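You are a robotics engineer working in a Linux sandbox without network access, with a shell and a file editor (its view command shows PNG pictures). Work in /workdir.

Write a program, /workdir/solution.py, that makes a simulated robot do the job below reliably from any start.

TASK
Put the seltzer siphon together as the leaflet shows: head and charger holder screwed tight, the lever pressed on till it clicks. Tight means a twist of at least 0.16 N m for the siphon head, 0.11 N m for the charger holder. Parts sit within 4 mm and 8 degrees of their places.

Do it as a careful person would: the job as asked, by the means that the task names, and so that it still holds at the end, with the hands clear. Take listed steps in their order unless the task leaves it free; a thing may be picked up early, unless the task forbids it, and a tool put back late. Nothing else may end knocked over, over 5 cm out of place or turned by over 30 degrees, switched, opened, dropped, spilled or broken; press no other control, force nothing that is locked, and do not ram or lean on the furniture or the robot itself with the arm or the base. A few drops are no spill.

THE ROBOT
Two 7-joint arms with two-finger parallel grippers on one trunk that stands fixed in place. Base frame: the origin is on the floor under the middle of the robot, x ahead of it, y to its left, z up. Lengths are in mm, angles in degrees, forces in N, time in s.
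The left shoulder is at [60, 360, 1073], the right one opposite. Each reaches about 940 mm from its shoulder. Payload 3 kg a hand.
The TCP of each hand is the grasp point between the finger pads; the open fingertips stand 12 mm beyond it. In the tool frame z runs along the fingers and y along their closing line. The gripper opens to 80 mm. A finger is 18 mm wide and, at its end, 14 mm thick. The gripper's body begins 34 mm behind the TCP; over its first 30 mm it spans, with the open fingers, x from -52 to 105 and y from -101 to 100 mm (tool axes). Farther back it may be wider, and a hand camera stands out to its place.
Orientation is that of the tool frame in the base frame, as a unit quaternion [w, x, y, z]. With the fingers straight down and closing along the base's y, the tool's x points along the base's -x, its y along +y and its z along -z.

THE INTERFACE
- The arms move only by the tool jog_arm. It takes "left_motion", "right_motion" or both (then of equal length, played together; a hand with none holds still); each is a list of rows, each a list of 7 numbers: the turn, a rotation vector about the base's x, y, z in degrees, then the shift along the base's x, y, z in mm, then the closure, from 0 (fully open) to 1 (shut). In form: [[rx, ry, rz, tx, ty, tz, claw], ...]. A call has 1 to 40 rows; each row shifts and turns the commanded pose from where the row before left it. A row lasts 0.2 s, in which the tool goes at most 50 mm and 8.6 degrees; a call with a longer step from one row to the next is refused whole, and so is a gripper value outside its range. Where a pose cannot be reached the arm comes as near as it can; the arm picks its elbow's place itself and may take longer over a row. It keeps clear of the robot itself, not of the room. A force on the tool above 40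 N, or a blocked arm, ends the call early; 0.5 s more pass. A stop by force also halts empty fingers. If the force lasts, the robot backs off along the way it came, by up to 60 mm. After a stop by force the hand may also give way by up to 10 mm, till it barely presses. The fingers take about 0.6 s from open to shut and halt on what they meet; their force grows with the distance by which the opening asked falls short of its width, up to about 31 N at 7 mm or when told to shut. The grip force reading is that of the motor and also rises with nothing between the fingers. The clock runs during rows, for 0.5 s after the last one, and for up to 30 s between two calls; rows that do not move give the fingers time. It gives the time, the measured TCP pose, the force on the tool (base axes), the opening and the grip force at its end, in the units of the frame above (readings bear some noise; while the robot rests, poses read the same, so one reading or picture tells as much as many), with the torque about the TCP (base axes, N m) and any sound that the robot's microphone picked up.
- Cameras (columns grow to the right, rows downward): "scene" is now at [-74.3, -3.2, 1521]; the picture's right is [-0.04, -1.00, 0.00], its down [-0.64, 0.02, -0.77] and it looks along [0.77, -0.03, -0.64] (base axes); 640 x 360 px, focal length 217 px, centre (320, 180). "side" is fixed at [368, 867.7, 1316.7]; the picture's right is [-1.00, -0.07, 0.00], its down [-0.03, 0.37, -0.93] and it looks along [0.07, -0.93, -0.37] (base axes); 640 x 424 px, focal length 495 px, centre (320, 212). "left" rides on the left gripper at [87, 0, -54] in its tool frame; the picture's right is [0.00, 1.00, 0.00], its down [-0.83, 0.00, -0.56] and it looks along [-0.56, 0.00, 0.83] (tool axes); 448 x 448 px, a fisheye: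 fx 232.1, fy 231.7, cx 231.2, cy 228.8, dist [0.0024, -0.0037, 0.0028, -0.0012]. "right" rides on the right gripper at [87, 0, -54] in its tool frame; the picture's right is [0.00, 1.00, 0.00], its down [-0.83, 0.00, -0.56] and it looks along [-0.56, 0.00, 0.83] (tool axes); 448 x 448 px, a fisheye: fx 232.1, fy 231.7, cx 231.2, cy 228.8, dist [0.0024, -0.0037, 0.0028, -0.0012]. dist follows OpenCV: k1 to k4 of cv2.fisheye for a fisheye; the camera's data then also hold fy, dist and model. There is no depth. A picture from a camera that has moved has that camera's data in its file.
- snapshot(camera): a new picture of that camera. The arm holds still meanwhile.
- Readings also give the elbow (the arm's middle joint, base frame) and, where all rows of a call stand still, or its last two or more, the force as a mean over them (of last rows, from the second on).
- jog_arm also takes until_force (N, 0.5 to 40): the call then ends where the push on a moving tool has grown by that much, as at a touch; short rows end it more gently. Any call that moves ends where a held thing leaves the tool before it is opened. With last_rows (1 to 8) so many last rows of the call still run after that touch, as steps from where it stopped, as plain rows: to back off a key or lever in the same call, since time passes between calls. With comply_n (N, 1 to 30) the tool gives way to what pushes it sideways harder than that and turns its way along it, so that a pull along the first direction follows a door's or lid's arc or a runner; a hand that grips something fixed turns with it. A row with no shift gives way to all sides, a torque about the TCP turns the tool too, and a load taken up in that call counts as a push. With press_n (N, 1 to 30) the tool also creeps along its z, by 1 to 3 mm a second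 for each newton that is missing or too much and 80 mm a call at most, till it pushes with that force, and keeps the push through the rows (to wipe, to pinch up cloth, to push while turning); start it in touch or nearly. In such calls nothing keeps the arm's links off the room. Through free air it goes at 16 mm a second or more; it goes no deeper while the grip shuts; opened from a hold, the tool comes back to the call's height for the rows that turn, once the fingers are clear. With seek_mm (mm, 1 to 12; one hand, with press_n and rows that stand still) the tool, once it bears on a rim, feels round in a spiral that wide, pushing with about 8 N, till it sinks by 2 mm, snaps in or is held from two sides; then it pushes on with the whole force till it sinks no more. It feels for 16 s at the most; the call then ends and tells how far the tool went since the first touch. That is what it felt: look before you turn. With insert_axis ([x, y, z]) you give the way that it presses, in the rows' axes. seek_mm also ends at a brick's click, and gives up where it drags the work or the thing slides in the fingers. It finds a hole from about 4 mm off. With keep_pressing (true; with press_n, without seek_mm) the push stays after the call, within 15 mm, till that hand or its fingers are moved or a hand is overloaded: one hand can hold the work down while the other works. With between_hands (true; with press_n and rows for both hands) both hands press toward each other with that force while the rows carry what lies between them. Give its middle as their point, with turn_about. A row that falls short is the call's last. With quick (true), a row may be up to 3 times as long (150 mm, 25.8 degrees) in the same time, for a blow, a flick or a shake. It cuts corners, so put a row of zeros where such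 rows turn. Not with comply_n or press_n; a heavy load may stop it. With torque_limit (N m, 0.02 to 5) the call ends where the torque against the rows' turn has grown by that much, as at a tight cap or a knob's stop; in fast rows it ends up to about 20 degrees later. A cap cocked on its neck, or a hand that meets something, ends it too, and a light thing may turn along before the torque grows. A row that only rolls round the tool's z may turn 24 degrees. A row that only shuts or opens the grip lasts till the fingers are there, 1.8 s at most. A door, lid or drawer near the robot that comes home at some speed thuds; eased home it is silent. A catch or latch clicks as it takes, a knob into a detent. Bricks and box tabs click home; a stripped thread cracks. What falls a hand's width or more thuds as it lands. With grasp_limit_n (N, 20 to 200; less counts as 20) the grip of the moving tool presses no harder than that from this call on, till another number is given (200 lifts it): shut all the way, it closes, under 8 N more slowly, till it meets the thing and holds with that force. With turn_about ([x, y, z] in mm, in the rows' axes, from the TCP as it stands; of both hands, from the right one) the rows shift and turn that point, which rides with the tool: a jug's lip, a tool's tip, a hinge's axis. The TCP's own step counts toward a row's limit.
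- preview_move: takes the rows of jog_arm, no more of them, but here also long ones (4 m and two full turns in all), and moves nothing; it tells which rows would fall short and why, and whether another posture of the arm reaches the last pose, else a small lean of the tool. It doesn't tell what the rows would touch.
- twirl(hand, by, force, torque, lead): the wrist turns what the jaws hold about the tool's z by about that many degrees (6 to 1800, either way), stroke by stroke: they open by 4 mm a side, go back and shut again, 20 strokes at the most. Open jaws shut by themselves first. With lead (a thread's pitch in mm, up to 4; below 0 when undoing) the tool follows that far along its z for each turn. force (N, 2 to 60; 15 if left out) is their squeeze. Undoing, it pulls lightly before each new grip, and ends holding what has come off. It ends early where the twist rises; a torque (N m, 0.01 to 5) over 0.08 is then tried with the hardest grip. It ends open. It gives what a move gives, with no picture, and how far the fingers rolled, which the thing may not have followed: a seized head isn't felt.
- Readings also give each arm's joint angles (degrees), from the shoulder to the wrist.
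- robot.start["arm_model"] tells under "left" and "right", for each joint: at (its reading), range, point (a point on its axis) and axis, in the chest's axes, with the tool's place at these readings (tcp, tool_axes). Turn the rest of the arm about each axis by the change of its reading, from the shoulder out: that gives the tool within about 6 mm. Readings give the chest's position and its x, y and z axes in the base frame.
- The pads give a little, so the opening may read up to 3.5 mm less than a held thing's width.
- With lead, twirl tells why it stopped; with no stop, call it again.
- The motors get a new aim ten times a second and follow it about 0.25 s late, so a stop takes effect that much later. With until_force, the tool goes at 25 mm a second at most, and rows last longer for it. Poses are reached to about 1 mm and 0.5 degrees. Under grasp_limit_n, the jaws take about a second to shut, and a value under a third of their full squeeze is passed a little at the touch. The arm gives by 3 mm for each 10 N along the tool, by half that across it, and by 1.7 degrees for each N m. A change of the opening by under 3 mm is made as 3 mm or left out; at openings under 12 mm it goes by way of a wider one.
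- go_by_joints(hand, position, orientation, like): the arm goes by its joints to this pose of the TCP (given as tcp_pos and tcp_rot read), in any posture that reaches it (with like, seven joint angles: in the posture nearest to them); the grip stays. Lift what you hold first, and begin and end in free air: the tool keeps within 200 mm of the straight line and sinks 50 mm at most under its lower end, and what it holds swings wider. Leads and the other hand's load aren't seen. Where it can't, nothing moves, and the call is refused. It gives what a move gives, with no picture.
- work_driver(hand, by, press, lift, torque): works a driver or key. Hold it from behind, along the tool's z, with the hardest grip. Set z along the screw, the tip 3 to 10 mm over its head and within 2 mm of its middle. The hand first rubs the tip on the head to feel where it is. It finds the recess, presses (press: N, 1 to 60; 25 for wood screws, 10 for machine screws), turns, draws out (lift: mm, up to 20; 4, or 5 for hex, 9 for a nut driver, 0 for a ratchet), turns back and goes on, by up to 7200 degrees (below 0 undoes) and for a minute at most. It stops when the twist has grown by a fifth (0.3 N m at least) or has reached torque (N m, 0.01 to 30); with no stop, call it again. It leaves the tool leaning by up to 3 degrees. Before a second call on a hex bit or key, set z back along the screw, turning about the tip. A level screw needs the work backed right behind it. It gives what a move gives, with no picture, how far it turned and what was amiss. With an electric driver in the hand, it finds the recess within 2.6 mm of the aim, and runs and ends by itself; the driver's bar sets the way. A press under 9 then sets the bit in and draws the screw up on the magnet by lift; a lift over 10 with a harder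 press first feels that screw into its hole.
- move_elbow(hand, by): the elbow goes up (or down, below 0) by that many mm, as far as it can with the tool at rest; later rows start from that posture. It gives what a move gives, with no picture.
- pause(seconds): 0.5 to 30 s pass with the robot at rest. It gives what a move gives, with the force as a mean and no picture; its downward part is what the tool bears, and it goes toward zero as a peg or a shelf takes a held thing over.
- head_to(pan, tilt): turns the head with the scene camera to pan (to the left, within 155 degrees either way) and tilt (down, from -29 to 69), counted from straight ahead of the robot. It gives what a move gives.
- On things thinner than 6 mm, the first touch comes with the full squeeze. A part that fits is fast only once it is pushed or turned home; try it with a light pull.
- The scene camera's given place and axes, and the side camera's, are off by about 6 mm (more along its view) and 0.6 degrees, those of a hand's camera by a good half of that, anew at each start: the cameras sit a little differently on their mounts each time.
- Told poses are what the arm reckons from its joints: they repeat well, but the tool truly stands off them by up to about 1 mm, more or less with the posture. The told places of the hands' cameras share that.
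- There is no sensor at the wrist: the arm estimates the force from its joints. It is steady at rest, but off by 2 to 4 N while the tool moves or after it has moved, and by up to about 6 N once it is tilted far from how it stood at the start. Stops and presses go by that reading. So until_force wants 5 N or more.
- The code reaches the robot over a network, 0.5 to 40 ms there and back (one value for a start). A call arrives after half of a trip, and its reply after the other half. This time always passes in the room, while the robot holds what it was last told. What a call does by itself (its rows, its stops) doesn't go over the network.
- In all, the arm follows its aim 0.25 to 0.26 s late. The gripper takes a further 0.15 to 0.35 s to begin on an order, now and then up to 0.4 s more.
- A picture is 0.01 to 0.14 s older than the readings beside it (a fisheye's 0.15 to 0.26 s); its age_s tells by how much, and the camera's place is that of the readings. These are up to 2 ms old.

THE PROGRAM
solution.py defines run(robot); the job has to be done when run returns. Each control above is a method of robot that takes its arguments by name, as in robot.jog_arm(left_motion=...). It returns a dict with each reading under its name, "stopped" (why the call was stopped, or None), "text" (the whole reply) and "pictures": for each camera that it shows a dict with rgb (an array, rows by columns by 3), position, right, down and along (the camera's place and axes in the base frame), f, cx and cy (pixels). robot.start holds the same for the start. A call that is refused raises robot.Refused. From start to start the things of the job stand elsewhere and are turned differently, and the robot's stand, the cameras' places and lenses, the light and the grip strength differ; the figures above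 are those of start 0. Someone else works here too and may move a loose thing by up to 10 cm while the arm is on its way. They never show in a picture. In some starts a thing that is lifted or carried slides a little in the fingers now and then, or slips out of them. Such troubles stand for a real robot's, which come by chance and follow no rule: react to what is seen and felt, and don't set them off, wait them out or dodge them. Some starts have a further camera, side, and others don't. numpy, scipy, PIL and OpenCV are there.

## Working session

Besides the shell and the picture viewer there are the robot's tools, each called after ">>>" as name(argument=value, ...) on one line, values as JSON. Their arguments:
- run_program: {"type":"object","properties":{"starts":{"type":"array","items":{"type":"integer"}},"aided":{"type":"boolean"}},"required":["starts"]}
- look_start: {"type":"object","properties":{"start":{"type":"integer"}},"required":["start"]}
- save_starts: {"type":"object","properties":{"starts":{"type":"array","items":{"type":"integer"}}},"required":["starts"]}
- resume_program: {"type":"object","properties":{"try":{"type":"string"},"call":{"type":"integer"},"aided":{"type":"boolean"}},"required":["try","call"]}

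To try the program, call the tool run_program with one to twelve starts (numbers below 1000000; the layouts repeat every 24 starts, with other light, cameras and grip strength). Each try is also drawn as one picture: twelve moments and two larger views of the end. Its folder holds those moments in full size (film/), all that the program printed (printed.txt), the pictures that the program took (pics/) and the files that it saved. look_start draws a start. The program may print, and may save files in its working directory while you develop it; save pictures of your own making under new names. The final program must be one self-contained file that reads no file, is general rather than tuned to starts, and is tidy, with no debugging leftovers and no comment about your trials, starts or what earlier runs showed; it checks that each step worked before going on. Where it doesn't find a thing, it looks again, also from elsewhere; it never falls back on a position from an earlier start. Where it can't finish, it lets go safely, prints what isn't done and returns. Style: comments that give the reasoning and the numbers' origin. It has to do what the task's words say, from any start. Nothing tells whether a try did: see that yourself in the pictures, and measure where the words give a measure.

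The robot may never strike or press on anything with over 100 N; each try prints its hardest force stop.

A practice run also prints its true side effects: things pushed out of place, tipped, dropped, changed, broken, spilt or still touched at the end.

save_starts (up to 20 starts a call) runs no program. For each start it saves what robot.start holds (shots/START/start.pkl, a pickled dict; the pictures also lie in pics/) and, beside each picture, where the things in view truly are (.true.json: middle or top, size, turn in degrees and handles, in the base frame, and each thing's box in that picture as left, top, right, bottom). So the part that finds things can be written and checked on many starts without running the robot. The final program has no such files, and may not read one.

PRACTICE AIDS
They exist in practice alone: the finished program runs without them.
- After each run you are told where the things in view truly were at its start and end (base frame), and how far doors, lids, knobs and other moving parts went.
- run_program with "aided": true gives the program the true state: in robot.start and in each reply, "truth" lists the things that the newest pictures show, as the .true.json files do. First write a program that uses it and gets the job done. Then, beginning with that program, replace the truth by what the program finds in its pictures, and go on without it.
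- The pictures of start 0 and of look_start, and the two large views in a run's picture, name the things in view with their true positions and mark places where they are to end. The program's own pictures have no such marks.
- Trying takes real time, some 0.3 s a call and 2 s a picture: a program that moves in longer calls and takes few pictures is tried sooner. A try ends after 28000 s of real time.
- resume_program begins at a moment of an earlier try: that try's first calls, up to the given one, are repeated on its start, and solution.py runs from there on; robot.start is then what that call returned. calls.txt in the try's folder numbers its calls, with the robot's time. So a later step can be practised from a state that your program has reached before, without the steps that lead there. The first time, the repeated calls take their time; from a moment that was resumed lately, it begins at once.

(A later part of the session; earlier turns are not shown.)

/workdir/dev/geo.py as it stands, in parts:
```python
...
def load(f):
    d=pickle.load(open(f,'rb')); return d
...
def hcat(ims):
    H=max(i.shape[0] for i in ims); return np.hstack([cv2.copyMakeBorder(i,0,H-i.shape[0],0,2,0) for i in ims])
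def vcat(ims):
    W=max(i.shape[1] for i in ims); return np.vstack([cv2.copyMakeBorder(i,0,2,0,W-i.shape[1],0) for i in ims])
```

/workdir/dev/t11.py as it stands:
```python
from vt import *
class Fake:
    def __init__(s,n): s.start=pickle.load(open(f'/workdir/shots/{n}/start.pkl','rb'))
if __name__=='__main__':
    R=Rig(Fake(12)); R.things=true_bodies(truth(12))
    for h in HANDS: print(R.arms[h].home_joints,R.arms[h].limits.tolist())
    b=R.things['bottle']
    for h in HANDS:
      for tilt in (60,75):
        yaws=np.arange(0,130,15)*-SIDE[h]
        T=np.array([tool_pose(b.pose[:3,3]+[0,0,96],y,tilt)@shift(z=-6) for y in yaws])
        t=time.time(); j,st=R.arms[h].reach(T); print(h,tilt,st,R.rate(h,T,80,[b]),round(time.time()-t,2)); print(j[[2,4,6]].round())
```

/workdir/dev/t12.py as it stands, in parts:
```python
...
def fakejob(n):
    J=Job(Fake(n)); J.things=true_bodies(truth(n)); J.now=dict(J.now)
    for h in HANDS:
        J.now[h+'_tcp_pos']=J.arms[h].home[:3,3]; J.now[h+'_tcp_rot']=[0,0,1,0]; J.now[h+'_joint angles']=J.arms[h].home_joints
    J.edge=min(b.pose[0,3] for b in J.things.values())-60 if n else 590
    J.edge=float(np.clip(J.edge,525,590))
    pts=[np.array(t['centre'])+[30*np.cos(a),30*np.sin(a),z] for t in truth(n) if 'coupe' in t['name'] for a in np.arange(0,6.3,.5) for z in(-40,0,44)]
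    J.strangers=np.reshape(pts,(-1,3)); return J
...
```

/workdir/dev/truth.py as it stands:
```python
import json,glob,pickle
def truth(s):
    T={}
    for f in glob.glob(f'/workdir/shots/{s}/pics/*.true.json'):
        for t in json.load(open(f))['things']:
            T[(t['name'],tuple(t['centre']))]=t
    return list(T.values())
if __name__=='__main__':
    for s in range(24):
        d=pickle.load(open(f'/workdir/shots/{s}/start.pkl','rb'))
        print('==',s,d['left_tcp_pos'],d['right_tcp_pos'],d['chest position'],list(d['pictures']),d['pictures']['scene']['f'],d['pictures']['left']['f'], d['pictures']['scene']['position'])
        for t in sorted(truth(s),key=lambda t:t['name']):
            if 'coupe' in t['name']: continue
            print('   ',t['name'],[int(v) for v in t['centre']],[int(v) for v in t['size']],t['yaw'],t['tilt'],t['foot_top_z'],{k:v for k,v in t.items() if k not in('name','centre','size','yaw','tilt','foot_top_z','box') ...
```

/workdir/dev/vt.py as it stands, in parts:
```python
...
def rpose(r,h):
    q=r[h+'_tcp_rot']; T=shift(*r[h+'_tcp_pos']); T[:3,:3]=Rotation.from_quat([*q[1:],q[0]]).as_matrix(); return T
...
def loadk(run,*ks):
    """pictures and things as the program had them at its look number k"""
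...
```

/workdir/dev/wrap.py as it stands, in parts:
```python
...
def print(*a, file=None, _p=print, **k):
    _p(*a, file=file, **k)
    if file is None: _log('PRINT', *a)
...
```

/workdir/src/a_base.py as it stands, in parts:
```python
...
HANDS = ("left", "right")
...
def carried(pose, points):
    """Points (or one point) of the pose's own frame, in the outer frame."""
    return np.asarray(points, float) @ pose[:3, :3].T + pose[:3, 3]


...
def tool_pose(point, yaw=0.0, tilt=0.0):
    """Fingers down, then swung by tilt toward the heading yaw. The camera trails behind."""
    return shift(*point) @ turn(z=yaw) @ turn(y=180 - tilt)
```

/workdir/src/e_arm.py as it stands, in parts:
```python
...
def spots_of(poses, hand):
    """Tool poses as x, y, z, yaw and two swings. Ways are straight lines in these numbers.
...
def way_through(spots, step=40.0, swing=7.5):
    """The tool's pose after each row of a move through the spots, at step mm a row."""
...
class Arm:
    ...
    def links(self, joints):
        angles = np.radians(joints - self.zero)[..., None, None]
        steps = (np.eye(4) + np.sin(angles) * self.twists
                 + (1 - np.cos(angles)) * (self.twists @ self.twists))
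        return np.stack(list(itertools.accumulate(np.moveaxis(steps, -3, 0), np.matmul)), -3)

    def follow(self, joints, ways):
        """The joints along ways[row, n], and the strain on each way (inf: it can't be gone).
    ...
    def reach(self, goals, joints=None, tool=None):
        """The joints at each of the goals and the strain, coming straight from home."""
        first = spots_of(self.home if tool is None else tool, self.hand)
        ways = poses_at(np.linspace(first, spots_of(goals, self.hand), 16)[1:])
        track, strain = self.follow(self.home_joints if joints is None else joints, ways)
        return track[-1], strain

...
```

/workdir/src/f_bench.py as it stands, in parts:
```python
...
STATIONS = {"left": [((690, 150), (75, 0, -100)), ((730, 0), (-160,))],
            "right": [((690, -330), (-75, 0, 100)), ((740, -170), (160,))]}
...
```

```bash
cd /workdir; tail -qn1 runs/026_start*/log.txt; grep -v '   ! . stopped in row' runs/026_start1/log.txt | sed 's/np.float64//' | cut -c1-170 | awk '/confirm.*head/{p=1} p'; echo; grep -E "PRINT|stroke|inspect|sank" runs/026_start12/log.txt | sed 's/np.float64//' | cut -c1-150 | tail -42
```

```text
c435 t788 end; real 1186 cpu 38
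c2610 t2674 end; real 4774 cpu 84
c167 t289  confirm k42 r head err[ 0.2  0.9 -0.4] dyaw -0.1 [0.74]
c170 t293  confirm k43 r head err[ 0.1  3.2 -0.4] dyaw -2.6 [0.71]
c172 t296 take head right cost 0.5 at [ 751.3 -266.1  765.1  107.4    0.5    0.2] op 46.2 34.7
c178 t306  sight k44 bottle err[0.4 0.4 1.5] | head err[ 0.8 -0.1 -0.1] dyaw 0.4 lean 1.2/1 slid [-1.9  2.1 -0.3 -0.7 -0.7  1.8] [0.64, 0.61, 0.89, 0.64]
c182 t310  sight k45 bottle err[0.4 0.4 1.6] | head err[ 0.7 -1.   0.2] dyaw 0.7 lean 0.5/1 slid [-1.8  1.7 -0.  -1.1 -1.1  2. ] [0.63, 0.6, 0.91, 0.63]
c186 t312  sight k46 bottle err[0.2 0.3 1.6] | head err[ 0.3 -0.8 -0.1] dyaw 0.7 lean 0.0/1 slid [-1.8  1.7 -0.3 -1.1 -0.9  2.1] [0.64, 0.64, 0.91, 0.64]
c188 t318  sank [(4.5)] at [601.3 143.3 937.3  33.6   0.3   1.3] op 45.9
c192 t321  sight k47 bottle err[ 0.8 -0.   1.6] |  [0.93]
c192 t321  inspect head err[ 0.  -0.   0.8] dyaw 1.0 off [0.4 0.2 4.7] [0.93, 0.64]
c196 t332  confirm k48 l bottle err[0.1 1.9 1.6] [0.69]
c199 t336  confirm k49 l bottle err[-0.2  0.8  1.6] [0.41]
c203 t345  confirm k50 r head err[-1.3 -0.1  0.8] dyaw -0.3 [0.62]
c206 t349  confirm k51 r head err[-1.4 -0.2  0.8] dyaw -0.4 [0.64]
c211 t363  stroke head turned 180 tight False z 935.7 [0.28]
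c215 t372  confirm k52 r head err[-2.5  0.1 -0.1] dyaw -1.6 [0.66]
c218 t376  confirm k53 r head err[-3.  -0.2 -0.1] dyaw -1.8 [0.62]
c223 t390  stroke head turned 360 tight False z 935.1 [0.18]
c227 t400  confirm k54 r head err[-1.   0.9  0.6] dyaw -0.3 [0.67]
c230 t403  confirm k55 r head err[-1.   0.2  0.6] dyaw -1.4 [0.66]
c235 t418  stroke head turned 541 tight False z 932.7 [0.04]
c239 t428  confirm k56 r head err[-1.7  0.2 -0.2] dyaw -1.4 [0.68]
c242 t431  confirm k57 r head err[-2.   0.3 -0.2] dyaw -1.6 [0.63]
c250 t455  stroke head turned 714 tight True z 932.0 [0.1, 0.48]
c260 t480  confirm k58 r lever err[0.2 1.4 0.5] dyaw -0.9 [0.74]
c263 t484  confirm k59 r lever err[ 0.2 -0.4  0.5] dyaw -0.4 [0.46]
c265 t487 take lever right cost 1.6 at [ 871.7 -193.8  746.8  187.5   -0.2   24. ] op 60.5 34.4
c268 t496  sank [(-221.1)] at [ 601.2 -117.3  747.1   45.2    0.1   24.1] op 60.5
c274 t508  confirm k60 r lever err[1.  0.3 1. ] dyaw 0.1 [0.56]
c277 t513  confirm k61 r lever err[ 1.5 -0.2  1. ] dyaw 0.1 [0.83]
c279 t515 take lever right cost 0.1 at [ 585.2 -104.7  745.1  136.     0.    -0.1] op 18.0 35.0
c285 t524  sight k62 head err[1.1 0.5 1.9] dyaw -1.4 | lever err[ 0.2 -2.3  1. ] dyaw -0.2 lean 0.9/0 slid [-0.8 -0.1  0.1  0.   1.5 -1.1] [0.68, 0.69, 0.93, 0.68]
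c289 t527  sight k63 head err[1.  0.6 1.9] dyaw -1.2 | lever err[ 0.1 -1.4 -0.3] dyaw 0.4 lean 0.4/1 slid [ 0.1 -0.1 -0.3  0.1  1.3 -1. ] [0.61, 0.69, 0.94, 0.61]
c291 t528    ! r None snap F [-1.3, -2.6, 26.8] 
c291 t533  sank [(-3.7)] at [599.5 141.6 963.   77.8  -0.6  -2.6] op 18.4
c295 t536  sight k64 head err[0.6 1.  1.3] dyaw -0.5 |  [0.93]
c295 t536  inspect lever err[ 1.2  1.3 -1. ] dyaw -0.4 lean 1.4/0 off [ 0.   0.7 -1.9] [0.93, 0.77]
c299 t547  confirm k65 r charger err[-0.5 -1.4  0.4] [0.87]
c302 t551  confirm k66 r charger err[-0.6 -1.   0.4] [0.96]
c304 t553 take charger right cost 0.1 at [781.6 -88.9 783.1 -59.9   0.1  -0.1] op 17.3 35.4
c310 t564  sight k67 head err[ 0.4 -0.   0.9] dyaw 0.0 | charger err[ 0.8 -0.2 -0.6] lean 0.7/1 slid [ 0.4 -0.7 -0.7 -0.1 -0.1  0. ] [0.87, 0.88, 0.92, 0.87]
c314 t566  sight k68 head err[ 1.  -0.3  0.8] dyaw -0.1 | charger err[ 0.9 -0.4 -0.7] slid [ 0.6 -1.1 -1.1  0.4  0.2 -0. ] [0.82, 0.82, 0.92, 0.82]
c316 t573  sank [(-1.0)] at [559.2 148.5 971.3  17.7   0.1  -0.4] op 17.3
c320 t576  sight k69 head err[ 0.9 -0.5  0.6] dyaw 0.0 |  [0.91]
c320 t576  inspect charger err[ 0.7 -0.  -1.8] off [-0.2  0.7 -2.3] [0.91, 0.79]
c324 t589  confirm k70 r holder err[-0.2  0.5  0. ] lean 90.0/90 [0.57]
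c327 t594  confirm k71 r holder err[-2.5  3.7  0. ] lean 90.0/90 [0.66]
c329 t596 take holder right cost 11.0 at [ 780.1 -383.1  749.6  124.7   -0.2  -24.2] op 30.9 34.5
c335 t607  sight k72 head err[-0.1  0.9  0.6] dyaw 0.8 | holder err[ 1.9 -1.1 -2.8] lean 1.0/1 slid [ 1.8  0.1  2.2 -0.  -0.5  0.5] [0.56, 0.56, 0.84, 0.56]
c339 t610  sight k73 head err[0.5 0.7 0.6] dyaw 0.6 | holder err[ 1.2 -0.7 -2.5] slid [ 1.2  0.2  2.9 -0.1  0.1  0.5] [0.52, 0.52, 0.89, 0.52]
c343 t614  sight k74 head err[0.4 0.7 0.5] dyaw 0.7 | holder err[ 1.1 -1.2 -4.9] lean 0.4/1 slid [ 1.4  0.1 -0.2 -0.1 -0.1  0.3] [0.51, 0.52, 0.89, 0.51]
c346 t615  sight k75 head err[ 0.1 -0.2  0.4] dyaw 0.6 | holder err[ 0.9 -0.6 -2.6] slid [ 1.7  0.2  2.9 -0.  -0.3  0.5] [0.43, 0.44, 0.88, 0.43]
c349 t616  sight k76 head err[0.3 1.  0.4] dyaw 0.8 | holder err[ 1.1 -0.6 -2.4] slid [ 2.2  0.2  2.7 -0.1 -1.   0.5] [0.45, 0.45, 0.88, 0.45]
c352 t617  sight k77 head err[0.4 0.5 0.3] dyaw 0.8 | holder err[ 0.8 -0.4 -1.9] lean 0.1/1 slid [ 1.9  0.2  3.4 -0.2 -0.9  0.6] [0.45, 0.46, 0.89, 0.45]
c354 t622  sank [(2.5)] at [555.4 150.7 970.3 157.9   0.3  65.6] op 30.9
c358 t625  sight k78 head err[1.8 0.3 0.3] dyaw 0.4 |  [0.89]
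c358 t625  inspect holder err[ 1.7  0.1 -2.8] lean 1.1/0 off [ 0.7 -0.9  1.8] [0.89, 0.56]
c363 t641  confirm k79 r bottle err[ 0.5  1.5 -0.1] [0.55]
c366 t645  confirm k80 r bottle err[-0.   2.  -0.1] [0.72]
c370 t650  confirm k81 l holder err[ 1.8  0.8 -2.8] lean 1.1/0 [0.73]
c373 t654  confirm k82 l holder err[ 2.6  1.2 -2.8] lean 1.1/0 [0.73]
c378 t667  stroke holder turned 180 tight False z 984.7 [-0.24]
c382 t677  confirm k83 l holder err[ 1.1  0.4 -2.8] lean 1.1/0 [0.74]
c385 t680  confirm k84 l holder err[ 1.6  1.1 -2.8] lean 1.1/0 [0.73]
c390 t694  stroke holder turned 360 tight False z 983.3 [-0.34]
c394 t704  confirm k85 l holder err[ 0.8  0.2 -2.5] lean 1.1/0 [0.74]
c397 t707  confirm k86 l holder err[ 1.3  0.9 -2.5] lean 1.1/0 [0.74]
c402 t721  stroke holder turned 540 tight False z 983.1 [-0.29]
c406 t730  confirm k87 l holder err[ 0.1  0.7 -1.5] lean 1.1/0 [0.72]
c409 t734  confirm k88 l holder err[ 0.8  1.3 -1.5] lean 1.1/0 [0.79]
c415 t752  stroke holder turned 720 tight False z 982.7 [-0.3]
c419 t762  confirm k89 l holder err[-0.6  0.1 -0.5] lean 1.1/0 [0.63]
c422 t766  confirm k90 l holder err[-0.6  0.5 -0.5] lean 1.1/0 [0.74]
c429 t773  stroke holder turned 723 tight True z 983.7 [-0.2, 0.03, 0.23]
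c435 t788 PRINT The siphon is put together.
c435 t788 end; real 1186 cpu 38

c114 t200  sank [(-1.1)] at [632.9 -66.1 921.3  26.6  -0.2   0.7] op 31.0
c118 t203  inspect seal err[-0.5  0.1 -1. ] lean 0.9/0 off [-2.5 -0.4 -2.7] [0.82, 0.82]
c118 t203 PRINT seal: the seal doesn't sit in its place
c165 t277  sank [(-0.6)] at [639.  -71.2 921.8 -38.3  -0.8   1.3] op 31.6
c169 t280  inspect seal err[0.1 0.8 0.5] lean 1.2/0 off [-0.  -0.  -2.2] [0.89, 0.88]
c196 t321  sank [(-2.5)] at [633.6 -67.6 935.3 -44.8   0.5 -12.6] op 11.2
c200 t323  inspect tube err[ 1.3 -0.  -0.3] off [ 1.6 -0.7 -1.9] [0.84, 0.83]
c225 t363  sank [(4.7)] at [633.7 -66.8 936.6  31.3   0.2 -12.2] op 45.9
c229 t366  inspect head err[-1.  -0.1 -0.8] dyaw -0.3 lean 0.9/0 off [-0.3  0.7  3.9] [0.9, 0.65]
c248 t407  stroke head turned 180 tight False z 934.8 [0.04]
c260 t434  stroke head turned 360 tight False z 933.2 [0.04]
c272 t460  stroke head turned 540 tight False z 932.2 [0.11]
c285 t493  stroke head turned 720 tight False z 931.0 [0.12]
c299 t516  stroke head turned 736 tight True z 933.1 [-0.01, 0.32, 0.66]
c333 t558 PRINT lever: the lever can't be lined up
c358 t606  sank [(-1.8)] at [634.1 -72.8 966.6  79.3   0.1 -12.5] op 18.0
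c362 t609  inspect lever err[-1.1  0.8 -2. ] dyaw 0.4 off [ 0.1  0.9 -2.7] [0.93, 0.61]
c383 t643  sank [(-1.7)] at [674.5 -78.1 971.2 -37.9   0.5   0.8] op 17.1
c387 t646  inspect charger err[ 2.1 -0.4 -2.3] off [ 1.6 -0.  -3.3] [0.94, 0.84]
c387 t646 PRINT charger: the charger doesn't sit in its place
c432 t731  sank [(-1.4)] at [677.5 -83.1 968.2 -44.7  -0.6  -0.7] op 17.4
c436 t734  inspect charger err[ 2.5 -1.1 -2.3] off [ 1.2  0.4 -3.1] [0.92, 0.91]
c436 t734 PRINT charger: the charger doesn't sit in its place
c480 t814  sank [(-1.5)] at [676.1 -80.2 968.2 -35.4  -0.5   1.5] op 18.0
c484 t817  inspect charger err[ 2.5 -0.6 -2.4] off [ 0.8 -1.  -2.8] [0.94, 0.8]
c512 t858  sank [(10.9)] at [678.7 -79.6 983.5 115.1  -0.  -65.1] op 30.7
c512 t858 PRINT holder: the holder stuck 11 mm above its seat
c544 t913  sank [(0.7)] at [680.1 -79.9 974.3 121.9   0.  -65.8] op 30.7
c548 t916  inspect holder err[-0.8  0.1 -0.1] lean 1.1/0 off [0.9 2.1 1.3] [0.82, 0.73]
c548 t916 PRINT holder: the holder doesn't sit in its place
c596 t1006  sank [(1.6)] at [679.8 -77.6 977.6  22.6   0.4   1.2] op 30.4
c600 t1009  inspect holder err[-0.8 -0.3 -2.2] lean 0.8/0 off [0.8 0.3 0.7] [0.86, 0.66]
c600 t1009 PRINT holder: the holder doesn't sit in its place
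c649 t1094  sank [(3.1)] at [680.4 -77.5 975.4  17.8   0.3   1.2] op 31.6
c653 t1097  inspect holder err[ 0.5  0.5 -2.8] off [1.  0.2 1.4] [0.89, 0.8]
c662 t1114 PRINT holder: no free way for the left hand
c703 t1201  stroke holder turned 180 tight False z 995.8 [-0.01]
c721 t1232  stroke holder turned 360 tight False z 992.1 [0.14]
c737 t1264  stroke holder turned 540 tight False z 992.6 [-0.09]
c2588 t2632  stroke holder turned 720 tight False z 987.3 [0.15]
c2603 t2654  stroke holder turned 735 tight True z 989.6 [0.14, 0.45, 0.7]
c2610 t2674 PRINT The siphon is put together.
```

```bash
cd /workdir; sed 's/np.float64//' runs/026_start12/log.txt | awk '/^c662/{p=1} p' | cut -c1-250 | head -40; sed -n '745,750p' runs/026_start12/calls.txt | cut -c1-250;  sed 's/np.float64//' runs/026_start12/log.txt | awk '/^c299/{p=1} /^c333/{exit} p' | cut -c1-200
```

```text
c662 t1114 PRINT holder: no free way for the left hand
c686 t1162 survey k171 missing [] edge 538.0 strangers 15863 bottle err[-0.8 -0.5  0.4]; rack@[864.9 169.1 730. ]; peg@[765.4 150.8 730. ]; head err[-2.8 -1.   0.4] dyaw -3.4 lean 0.9/0; holder err[-0.2 -2.5 -2.8]; lever err[ 0.1  0.2 -2.7] dyaw -4.2
c688 t1170  confirm k172 r bottle err[ 0.1 -2.7  0.4] [0.54]
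c691 t1174  confirm k173 r bottle err[-1.1 -0.7  0.4] [0.55]
c695 t1180  confirm k174 l holder err[ 1.2  0.7 -2.8] [0.9]
c697 t1181    ! l None  F [0.7, -2.1, 1.0] ['left hand out of reach, approached as far as the arm can: row 8 (row 8: the arm would meet the other arm; short by 5.0 mm and 0.0 degrees)']
c698 t1183  confirm k175 l holder err[ 1.9  1.  -2.8] [0.91]
c699 t1183    ! l None  F [0.6, -2.1, 0.9] ['left hand out of reach, approached as far as the arm can: row 1 (row 1: the arm would meet the other arm; short by 12.0 mm and 0.0 degrees)']
c703 t1201  stroke holder turned 180 tight False z 995.8 [-0.01]
c707 t1210  confirm k176 l holder err[ 0.3  0.3 -2.8] [0.88]
c709 t1211    ! l None  F [0.3, -0.9, 0.2] ['left hand out of reach, approached as far as the arm can: row 8 (row 8: the arm would meet the other arm; short by 4.0 mm and 0.0 degrees)']
c710 t1213  confirm k177 l holder err[ 0.7  0.4 -2.8] [0.79]
c711 t1213    ! l None  F [0.3, -0.9, 0.2] ['left hand out of reach, approached as far as the arm can: row 1 (row 1: the arm would meet the other arm; short by 9.0 mm and 0.0 degrees)']
c713 t1216    ! l None  F [0.3, -2.7, 1.0] ["left hand out of reach, approached as far as the arm can: row 1 (row 1: the arm would meet the robot's body; short by 0.0 mm and 2.0 degrees)"]
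c714 t1216    ! l None  F [0.3, 0.6, 4.1] ["left hand out of reach, approached as far as the arm can: row 2 (row 2: the arm would meet the robot's body; short by 0.0 mm and 1.0 degrees)"]
c716 t1224    ! l None  F [-1.4, -2.2, 5.0] ["left hand out of reach, approached as far as the arm can: row 18 (row 18: the arm would meet the robot's body; short by 0.0 mm and 2.0 degrees)"]
c717 t1229    ! l None  F [-1.4, -2.7, 4.4] ["left hand out of reach, approached as far as the arm can: row 1 (row 1: the arm would meet the robot's body; short by 0.0 mm and 2.0 degrees)"]
c718 t1229    ! l None  F [-2.7, -2.4, 4.6] ["left hand out of reach, approached as far as the arm can: row 1 (row 1: the arm would meet the robot's body; short by 0.0 mm and 2.0 degrees)"]
c719 t1230    ! l None  F [-3.2, -2.5, 4.9] ["left hand out of reach, approached as far as the arm can: row 1 (row 1: the arm would meet the robot's body; short by 0.0 mm and 2.0 degrees)"]
c721 t1232  stroke holder turned 360 tight False z 992.1 [0.14]
c725 t1241  confirm k178 l holder err[-0.4  0.1 -2.2] [0.87]
c727 t1242    ! l None  F [1.2, -0.8, 1.1] ['left hand out of reach, approached as far as the arm can: row 9 (row 9: the arm would meet the other arm; short by 4.0 mm and 0.0 degrees)']
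c728 t1244  confirm k179 l holder err[ 1.1  0.9 -2.2] [0.89]
c729 t1244    ! l None  F [1.1, -0.8, 0.9] ['left hand out of reach, approached as far as the arm can: row 1 (row 1: the arm would meet the other arm; short by 10.0 mm and 0.0 degrees)']
c731 t1247    ! l None  F [1.1, -2.1, 2.9] ["left hand out of reach, approached as far as the arm can: row 1 (row 1: the arm would meet the robot's body; short by 0.0 mm and 2.0 degrees)"]
c733 t1254    ! l None  F [0.3, -0.5, 1.6] ["left hand out of reach, approached as far as the arm can: row 20 (row 20: the arm would meet the robot's body; short by 0.0 mm and 2.0 degrees)"]
c734 t1260    ! l None  F [1.2, -2.6, 3.0] ["left hand out of reach, approached as far as the arm can: row 1 (row 1: the arm would meet the robot's body; short by 0.0 mm and 2.0 degrees)"]
c735 t1261    ! l None  F [1.9, -3.9, 3.6] ["left hand out of reach, approached as far as the arm can: row 1 (row 1: the arm would meet the robot's body; short by 0.0 mm and 2.0 degrees)"]
c737 t1264  stroke holder turned 540 tight False z 992.6 [-0.09]
c741 t1273  confirm k180 l holder err[-0.2  0.7 -1.2] [0.77]
c743 t1274    ! l None  F [0.8, -1.4, 2.0] ['left hand out of reach, approached as far as the arm can: row 9 (row 9: the arm would meet the other arm; short by 5.0 mm and 0.0 degrees)']
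c744 t1276  confirm k181 l holder err[-0.2  0.8 -1.2] [0.88]
c745 t1276    ! l None  F [0.8, -1.3, 2.2] ['left hand out of reach, approached as far as the arm can: row 1 (row 1: the arm would meet the other arm; short by 6.0 mm and 0.0 degrees)']
c747 t1279    ! l None  F [-0.6, -2.3, -0.4] ["left hand out of reach, approached as far as the arm can: row 1 (row 1: the arm would meet the robot's body; short by 0.0 mm and 4.0 degrees)"]
c748 t1280    ! l None  F [-0.6, -2.3, -0.4] ["left hand out of reach, approached as far as the arm can: row 1 (row 1: the arm would meet the robot's body; short by 0.0 mm and 4.0 degrees)"]
c749 t1280    ! l None  F [-0.6, -2.1, -0.3] ["left hand out of reach, approached as far as the arm can: row 1 (row 1: the arm would meet the robot's body; short by 0.0 mm and 4.0 degrees)"]
c750 t1281    ! l None  F [-0.7, -2.1, -0.4] ["left hand out of reach, approached as far as the arm can: row 1 (row 1: the arm would meet the robot's body; short by 0.0 mm and 4.0 degrees)"]
c751 t1282    ! l None  F [-0.7, -2.1, -0.3] ["left hand out of reach, approached as far as the arm can: row 1 (row 1: the arm would meet the robot's body; short by 0.0 mm and 4.0 degrees)"]
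c752 t1283    ! l None  F [-0.7, -2.2, -0.3] ["left hand out of reach, approached as far as the arm can: row 1 (row 1: the arm would meet the robot's body; short by 0.0 mm and 4.0 degrees)"]
c753 t1283    ! l None  F [-0.6, -2.4, -0.3] ["left hand out of reach, approached as far as the arm can: row 1 (row 1: the arm would meet the robot's body; short by 0.0 mm and 4.0 degrees)"]
745 1277.3 s jog_arm
746 1279.0 s jog_arm
747 1279.7 s jog_arm
748 1280.5 s jog_arm
749 1281.2 s jog_arm
750 1281.9 s jog_arm
c299 t516  stroke head turned 736 tight True z 933.1 [-0.01, 0.32, 0.66]
c308 t535  confirm k72 r lever err[-1.6 -1.7  0.5] dyaw -0.0 [0.77]
c311 t540  confirm k73 r lever err[-2.9 -2.2  0.5] dyaw 0.9 [0.83]
c313 t542 take lever right cost 0.6 at [ 630.8 -215.7  746.4   46.9   -0.1  -11.6] op 18.0 33.8
c319 t550  sight k74 head err[0.2 0.4 1.2] dyaw 1.4 lean 0.9/0 | lever err[-0.   1.2 -1. ] dyaw 0.5 lean 1.1/1 slid [-3.6  0.1 -1.8  0.   0.  -1.4] [0.8, 0.79, 0.91, 0.8]
c323 t554  sight k75 head err[-0.5  0.3  1.2] dyaw 1.2 lean 0.9/0 | lever err[ 0.7  2.4 -1.7] dyaw 0.1 lean 1.4/1 slid [-4.9  0.1 -2.   0.   0.5 -1.5] [0.74, 0.74, 0.92, 0.74]
c326 t555  sight k76 head err[0.4 0.  1.1] dyaw 1.9 lean 0.9/0 | lever err[ 0.4  1.3 -0.7] dyaw 0.0 lean 0.7/1 slid [-3.7  0.2 -1.8  0.1  0.3 -1.6] [0.67, 0.69, 0.9, 0.67]
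c329 t556  sight k77 head err[-0.4  0.4  1. ] dyaw 1.5 lean 0.9/0 | lever err[ 0.7  2.  -0.9] dyaw 0.5 lean 0.8/1 slid [-4.4  0.1 -1.9  0.1  0.5 -1.1] [0.72, 0.72, 0.91, 0.72]
c332 t557  sight k78 head err[-0.6  0.5  1.1] dyaw 1.1 lean 0.9/0 | lever err[ 0.4  0.6 -1.2] dyaw 0.1 lean 0.8/1 slid [-3.2  0.2 -2.   0.1 -0.2 -1.5] [0.65, 0.65, 0.91, 0.65]
```

```bash
cd /workdir/dev; python3 - <<'EOF'
from vt import *
for run,k in (('026_start12',175),('026_start12',70),('026_start1/',82),('026_start1/',57)):
    pics,B,d=loadk(run.rstrip('/') if run[-1]!='/' else '026_start1',k) if run[-1]!='/' else (None,None,pickle.load(open(f'/workdir/runs/026_start1/k{k:03d}.pkl','rb')))
    print(run,k,{h:spots_of(T,h)[0] for h,T in d['tools'].items()})
EOF
ls ../runs/026_start12/film
```

```text
026_start12 175 {'left': array([677.82, -77.92, 997.45,  12.3 ,  -0.06,   0.09]), 'right': array([641.3 , -77.5 , 831.8 , 117.06,  -0.1 , -74.8 ])}
026_start12 70 {'left': array([ 637.  ,  -63.5 ,  831.6 , -123.76,   -0.  ,  -75.35]), 'right': array([630.65, -71.2 , 977.43, 131.58,   0.3 ,   0.18])}
026_start1/ 82 {'left': array([560.45, 152.62, 985.15,  23.27,   0.18,  -0.1 ]), 'right': array([600.6 , 137.9 , 830.5 , 123.44,   0.22, -75.34])}
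026_start1/ 57 {'left': array([ 599.1 ,  146.9 ,  831.8 , -107.1 ,    0.08,  -74.89]), 'right': array([593.85, 142.22, 931.87, 204.41,   0.02,   0.08])}
00_0s.png
01_63s.png
02_145s.png
03_237s.png
04_378s.png
05_721s.png
06_896s.png
07_1232s.png
08_1514s.png
09_1861s.png
10_2534s.png
11_2674s.png
```

View /workdir/runs/026_start12/film.png

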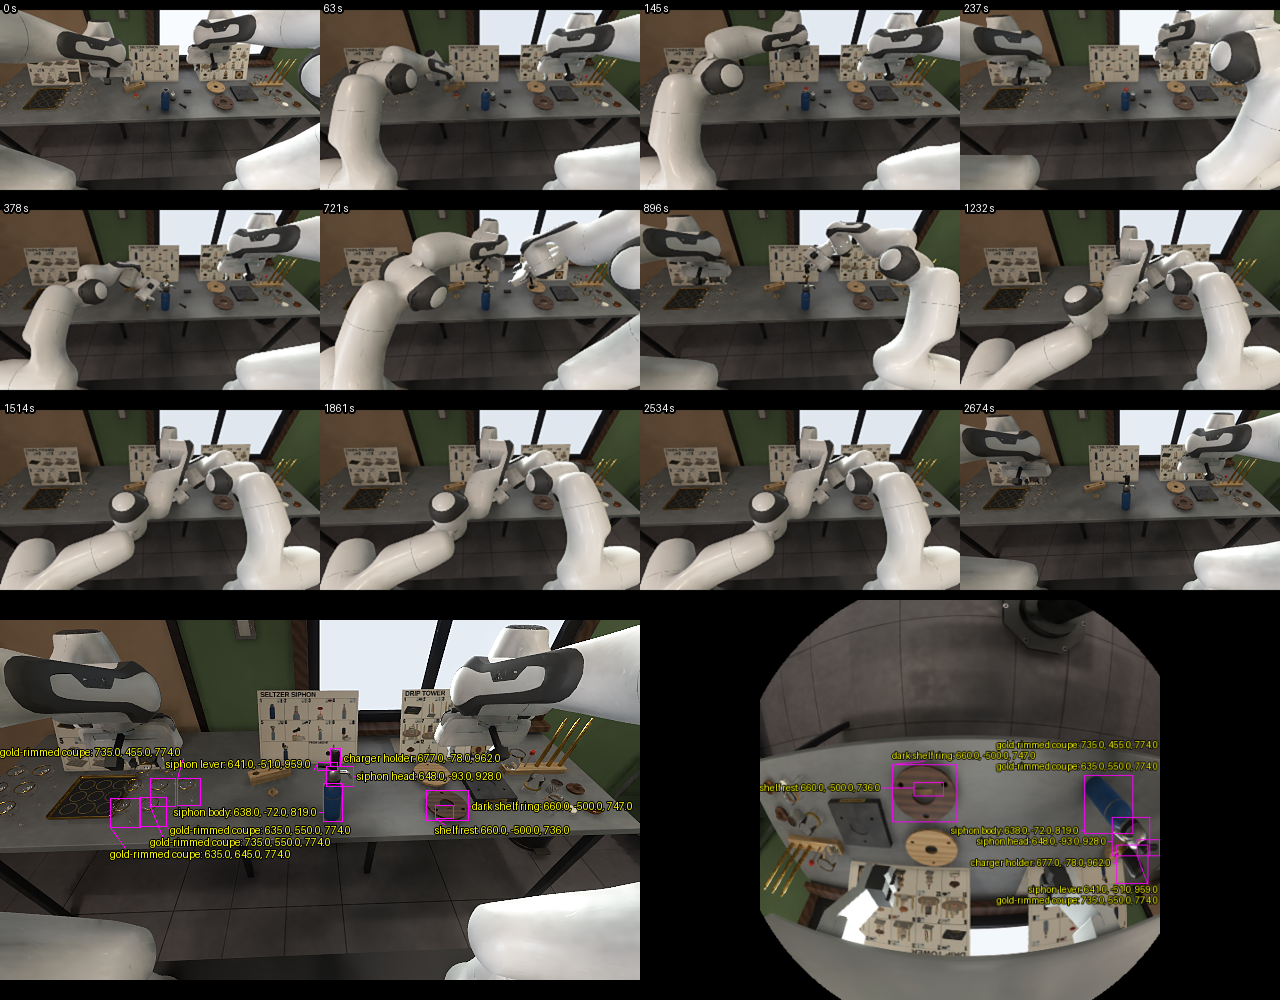

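```bash
cd /workdir/dev; grep -n go_by ../runs/026_start*/calls.txt; python3 - <<'EOF'
from t12 import *
J=fakejob(12)
for h,p,y in (('left',(678,-78,1030),12),('left',(678,-78,1030),-168),('right',(600,140,980),204),('right',(600,140,980),24)):
    A=J.arms[h]; j,st=A.reach(tool_pose(p,y)[None]); print(h,j,st,carried(A.links(j[0])[2],A.points[3]))
for h in HANDS:
  A=J.arms[h]; j=np.array(J.robot.start[h+'_joint angles']); T=rpose(J.robot.start,h); print(h,j,A.home_joints)
  for rep in range(2):
    for G in [A.home]+[tool_pose((*p,1050),y) for p,ys in STATIONS[h] for y in ys]+[A.home]:
        w=way_through(spots_of([T,G],h),21,5); j=A.follow(j,w[:,None])[0][-1,0]; T=G
    print(j)
EOF
```

```text
../runs/026_start1/calls.txt:13:13 25.1 s go_by_joints
../runs/026_start1/calls.txt:24:24 45.1 s go_by_joints
../runs/026_start1/calls.txt:130:130 223.0 s go_by_joints
../runs/026_start1/calls.txt:254:254 463.7 s go_by_joints
../runs/026_start1/calls.txt:258:258 472.6 s go_by_joints
../runs/026_start1/calls.txt:272:272 503.5 s go_by_joints
../runs/026_start1/calls.txt:361:361 636.2 s go_by_joints
../runs/026_start12/calls.txt:13:13 24.9 s go_by_joints
../runs/026_start12/calls.txt:24:24 44.9 s go_by_joints
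../runs/026_start12/calls.txt:85:85 151.3 s go_by_joints
../runs/026_start12/calls.txt:306:306 532.5 s go_by_joints
../runs/026_start12/calls.txt:347:347 585.4 s go_by_joints
../runs/026_start12/calls.txt:400:400 673.6 s go_by_joints
../runs/026_start12/calls.txt:439:439 741.2 s go_by_joints
../runs/026_start12/calls.txt:450:450 762.2 s go_by_joints
../runs/026_start12/calls.txt:461:461 782.5 s go_by_joints
../runs/026_start12/calls.txt:526:526 888.7 s go_by_joints
../runs/026_start12/calls.txt:551:551 926.5 s go_by_joints
../runs/026_start12/calls.txt:562:562 947.5 s go_by_joints
../runs/026_start12/calls.txt:573:573 967.7 s go_by_joints
../runs/026_start12/calls.txt:613:613 1036.0 s go_by_joints
../runs/026_start12/calls.txt:676:676 1143.0 s go_by_joints
../runs/026_start12/calls.txt:2607:2607 2666.2 s go_by_joints
left [[29.47 43.6   9.8  60.24 -6.93 76.67 50.22]] [0.] [ 294.27  211.37 1245.83]
left [[  28.32   43.8    11.74   60.15   -8.32   76.79 -129.22]] [0.] [ 296.08  213.58 1245.26]
right [[  29.98   40.48   18.25   74.42  -12.75   67.07 -154.92]] [0.] [ 276.43 -205.53 1262.61]
right [[ 30.45  40.39  17.58  74.43 -12.27  67.01  24.85]] [0.] [ 275.56 -204.6  1262.85]
left [ 13.2  -9.4   4.8 130.2   0.9  59.3  17.3] [  3.91 -19.39  -8.48 136.28  -3.15  62.94  -2.64]
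[-23.78 -20.1   17.17 136.22   6.52  63.2  -10.54]
[-65.91 -33.97  53.37 134.81  28.56  69.63 -28.49]
right [  6.2  -7.7   4.9 121.9   0.7  65.8  10.8] [ -0.31 -19.17  -4.49 136.23  -1.66  62.9   -3.83]
[-21.94 -19.87  15.54 136.17   5.86  63.15  -9.96]
[-50.28 -25.76  40.96 135.62  18.24  65.54 -20.06]
```

```bash
cd /workdir/runs/026_start12; ls pics | tail -28 | tr '\n' ' '; cd /workdir/dev; python3 - <<'EOF'
from vt import *
ims=[cv2.resize(cv2.imread('/workdir/runs/026_start12/film/07_1232s.png'),(796,448))]
for k in (174,175,176):
    pics,B,d=loadk('026_start12',k); ims.append(pics[0].data['rgb'][:,:,::-1])
cv2.imwrite('v.png',vcat([hcat(ims[:2]),hcat(ims[2:])]))
EOF
```

```text
735_right.json 735_right.png 737_right.json 737_right.png 739_right.json 739_right.png 741_right.json 741_right.png 745_right.json 745_right.png 748_right.json 748_right.png 752_left.json 752_left.png 755_left.json 755_left.png 764_left.json 764_left.png 767_left.json 767_left.png 783_left.json 783_left.png 786_left.json 786_left.png 799_left.json 799_left.png 802_left.json 802_left.png 
```

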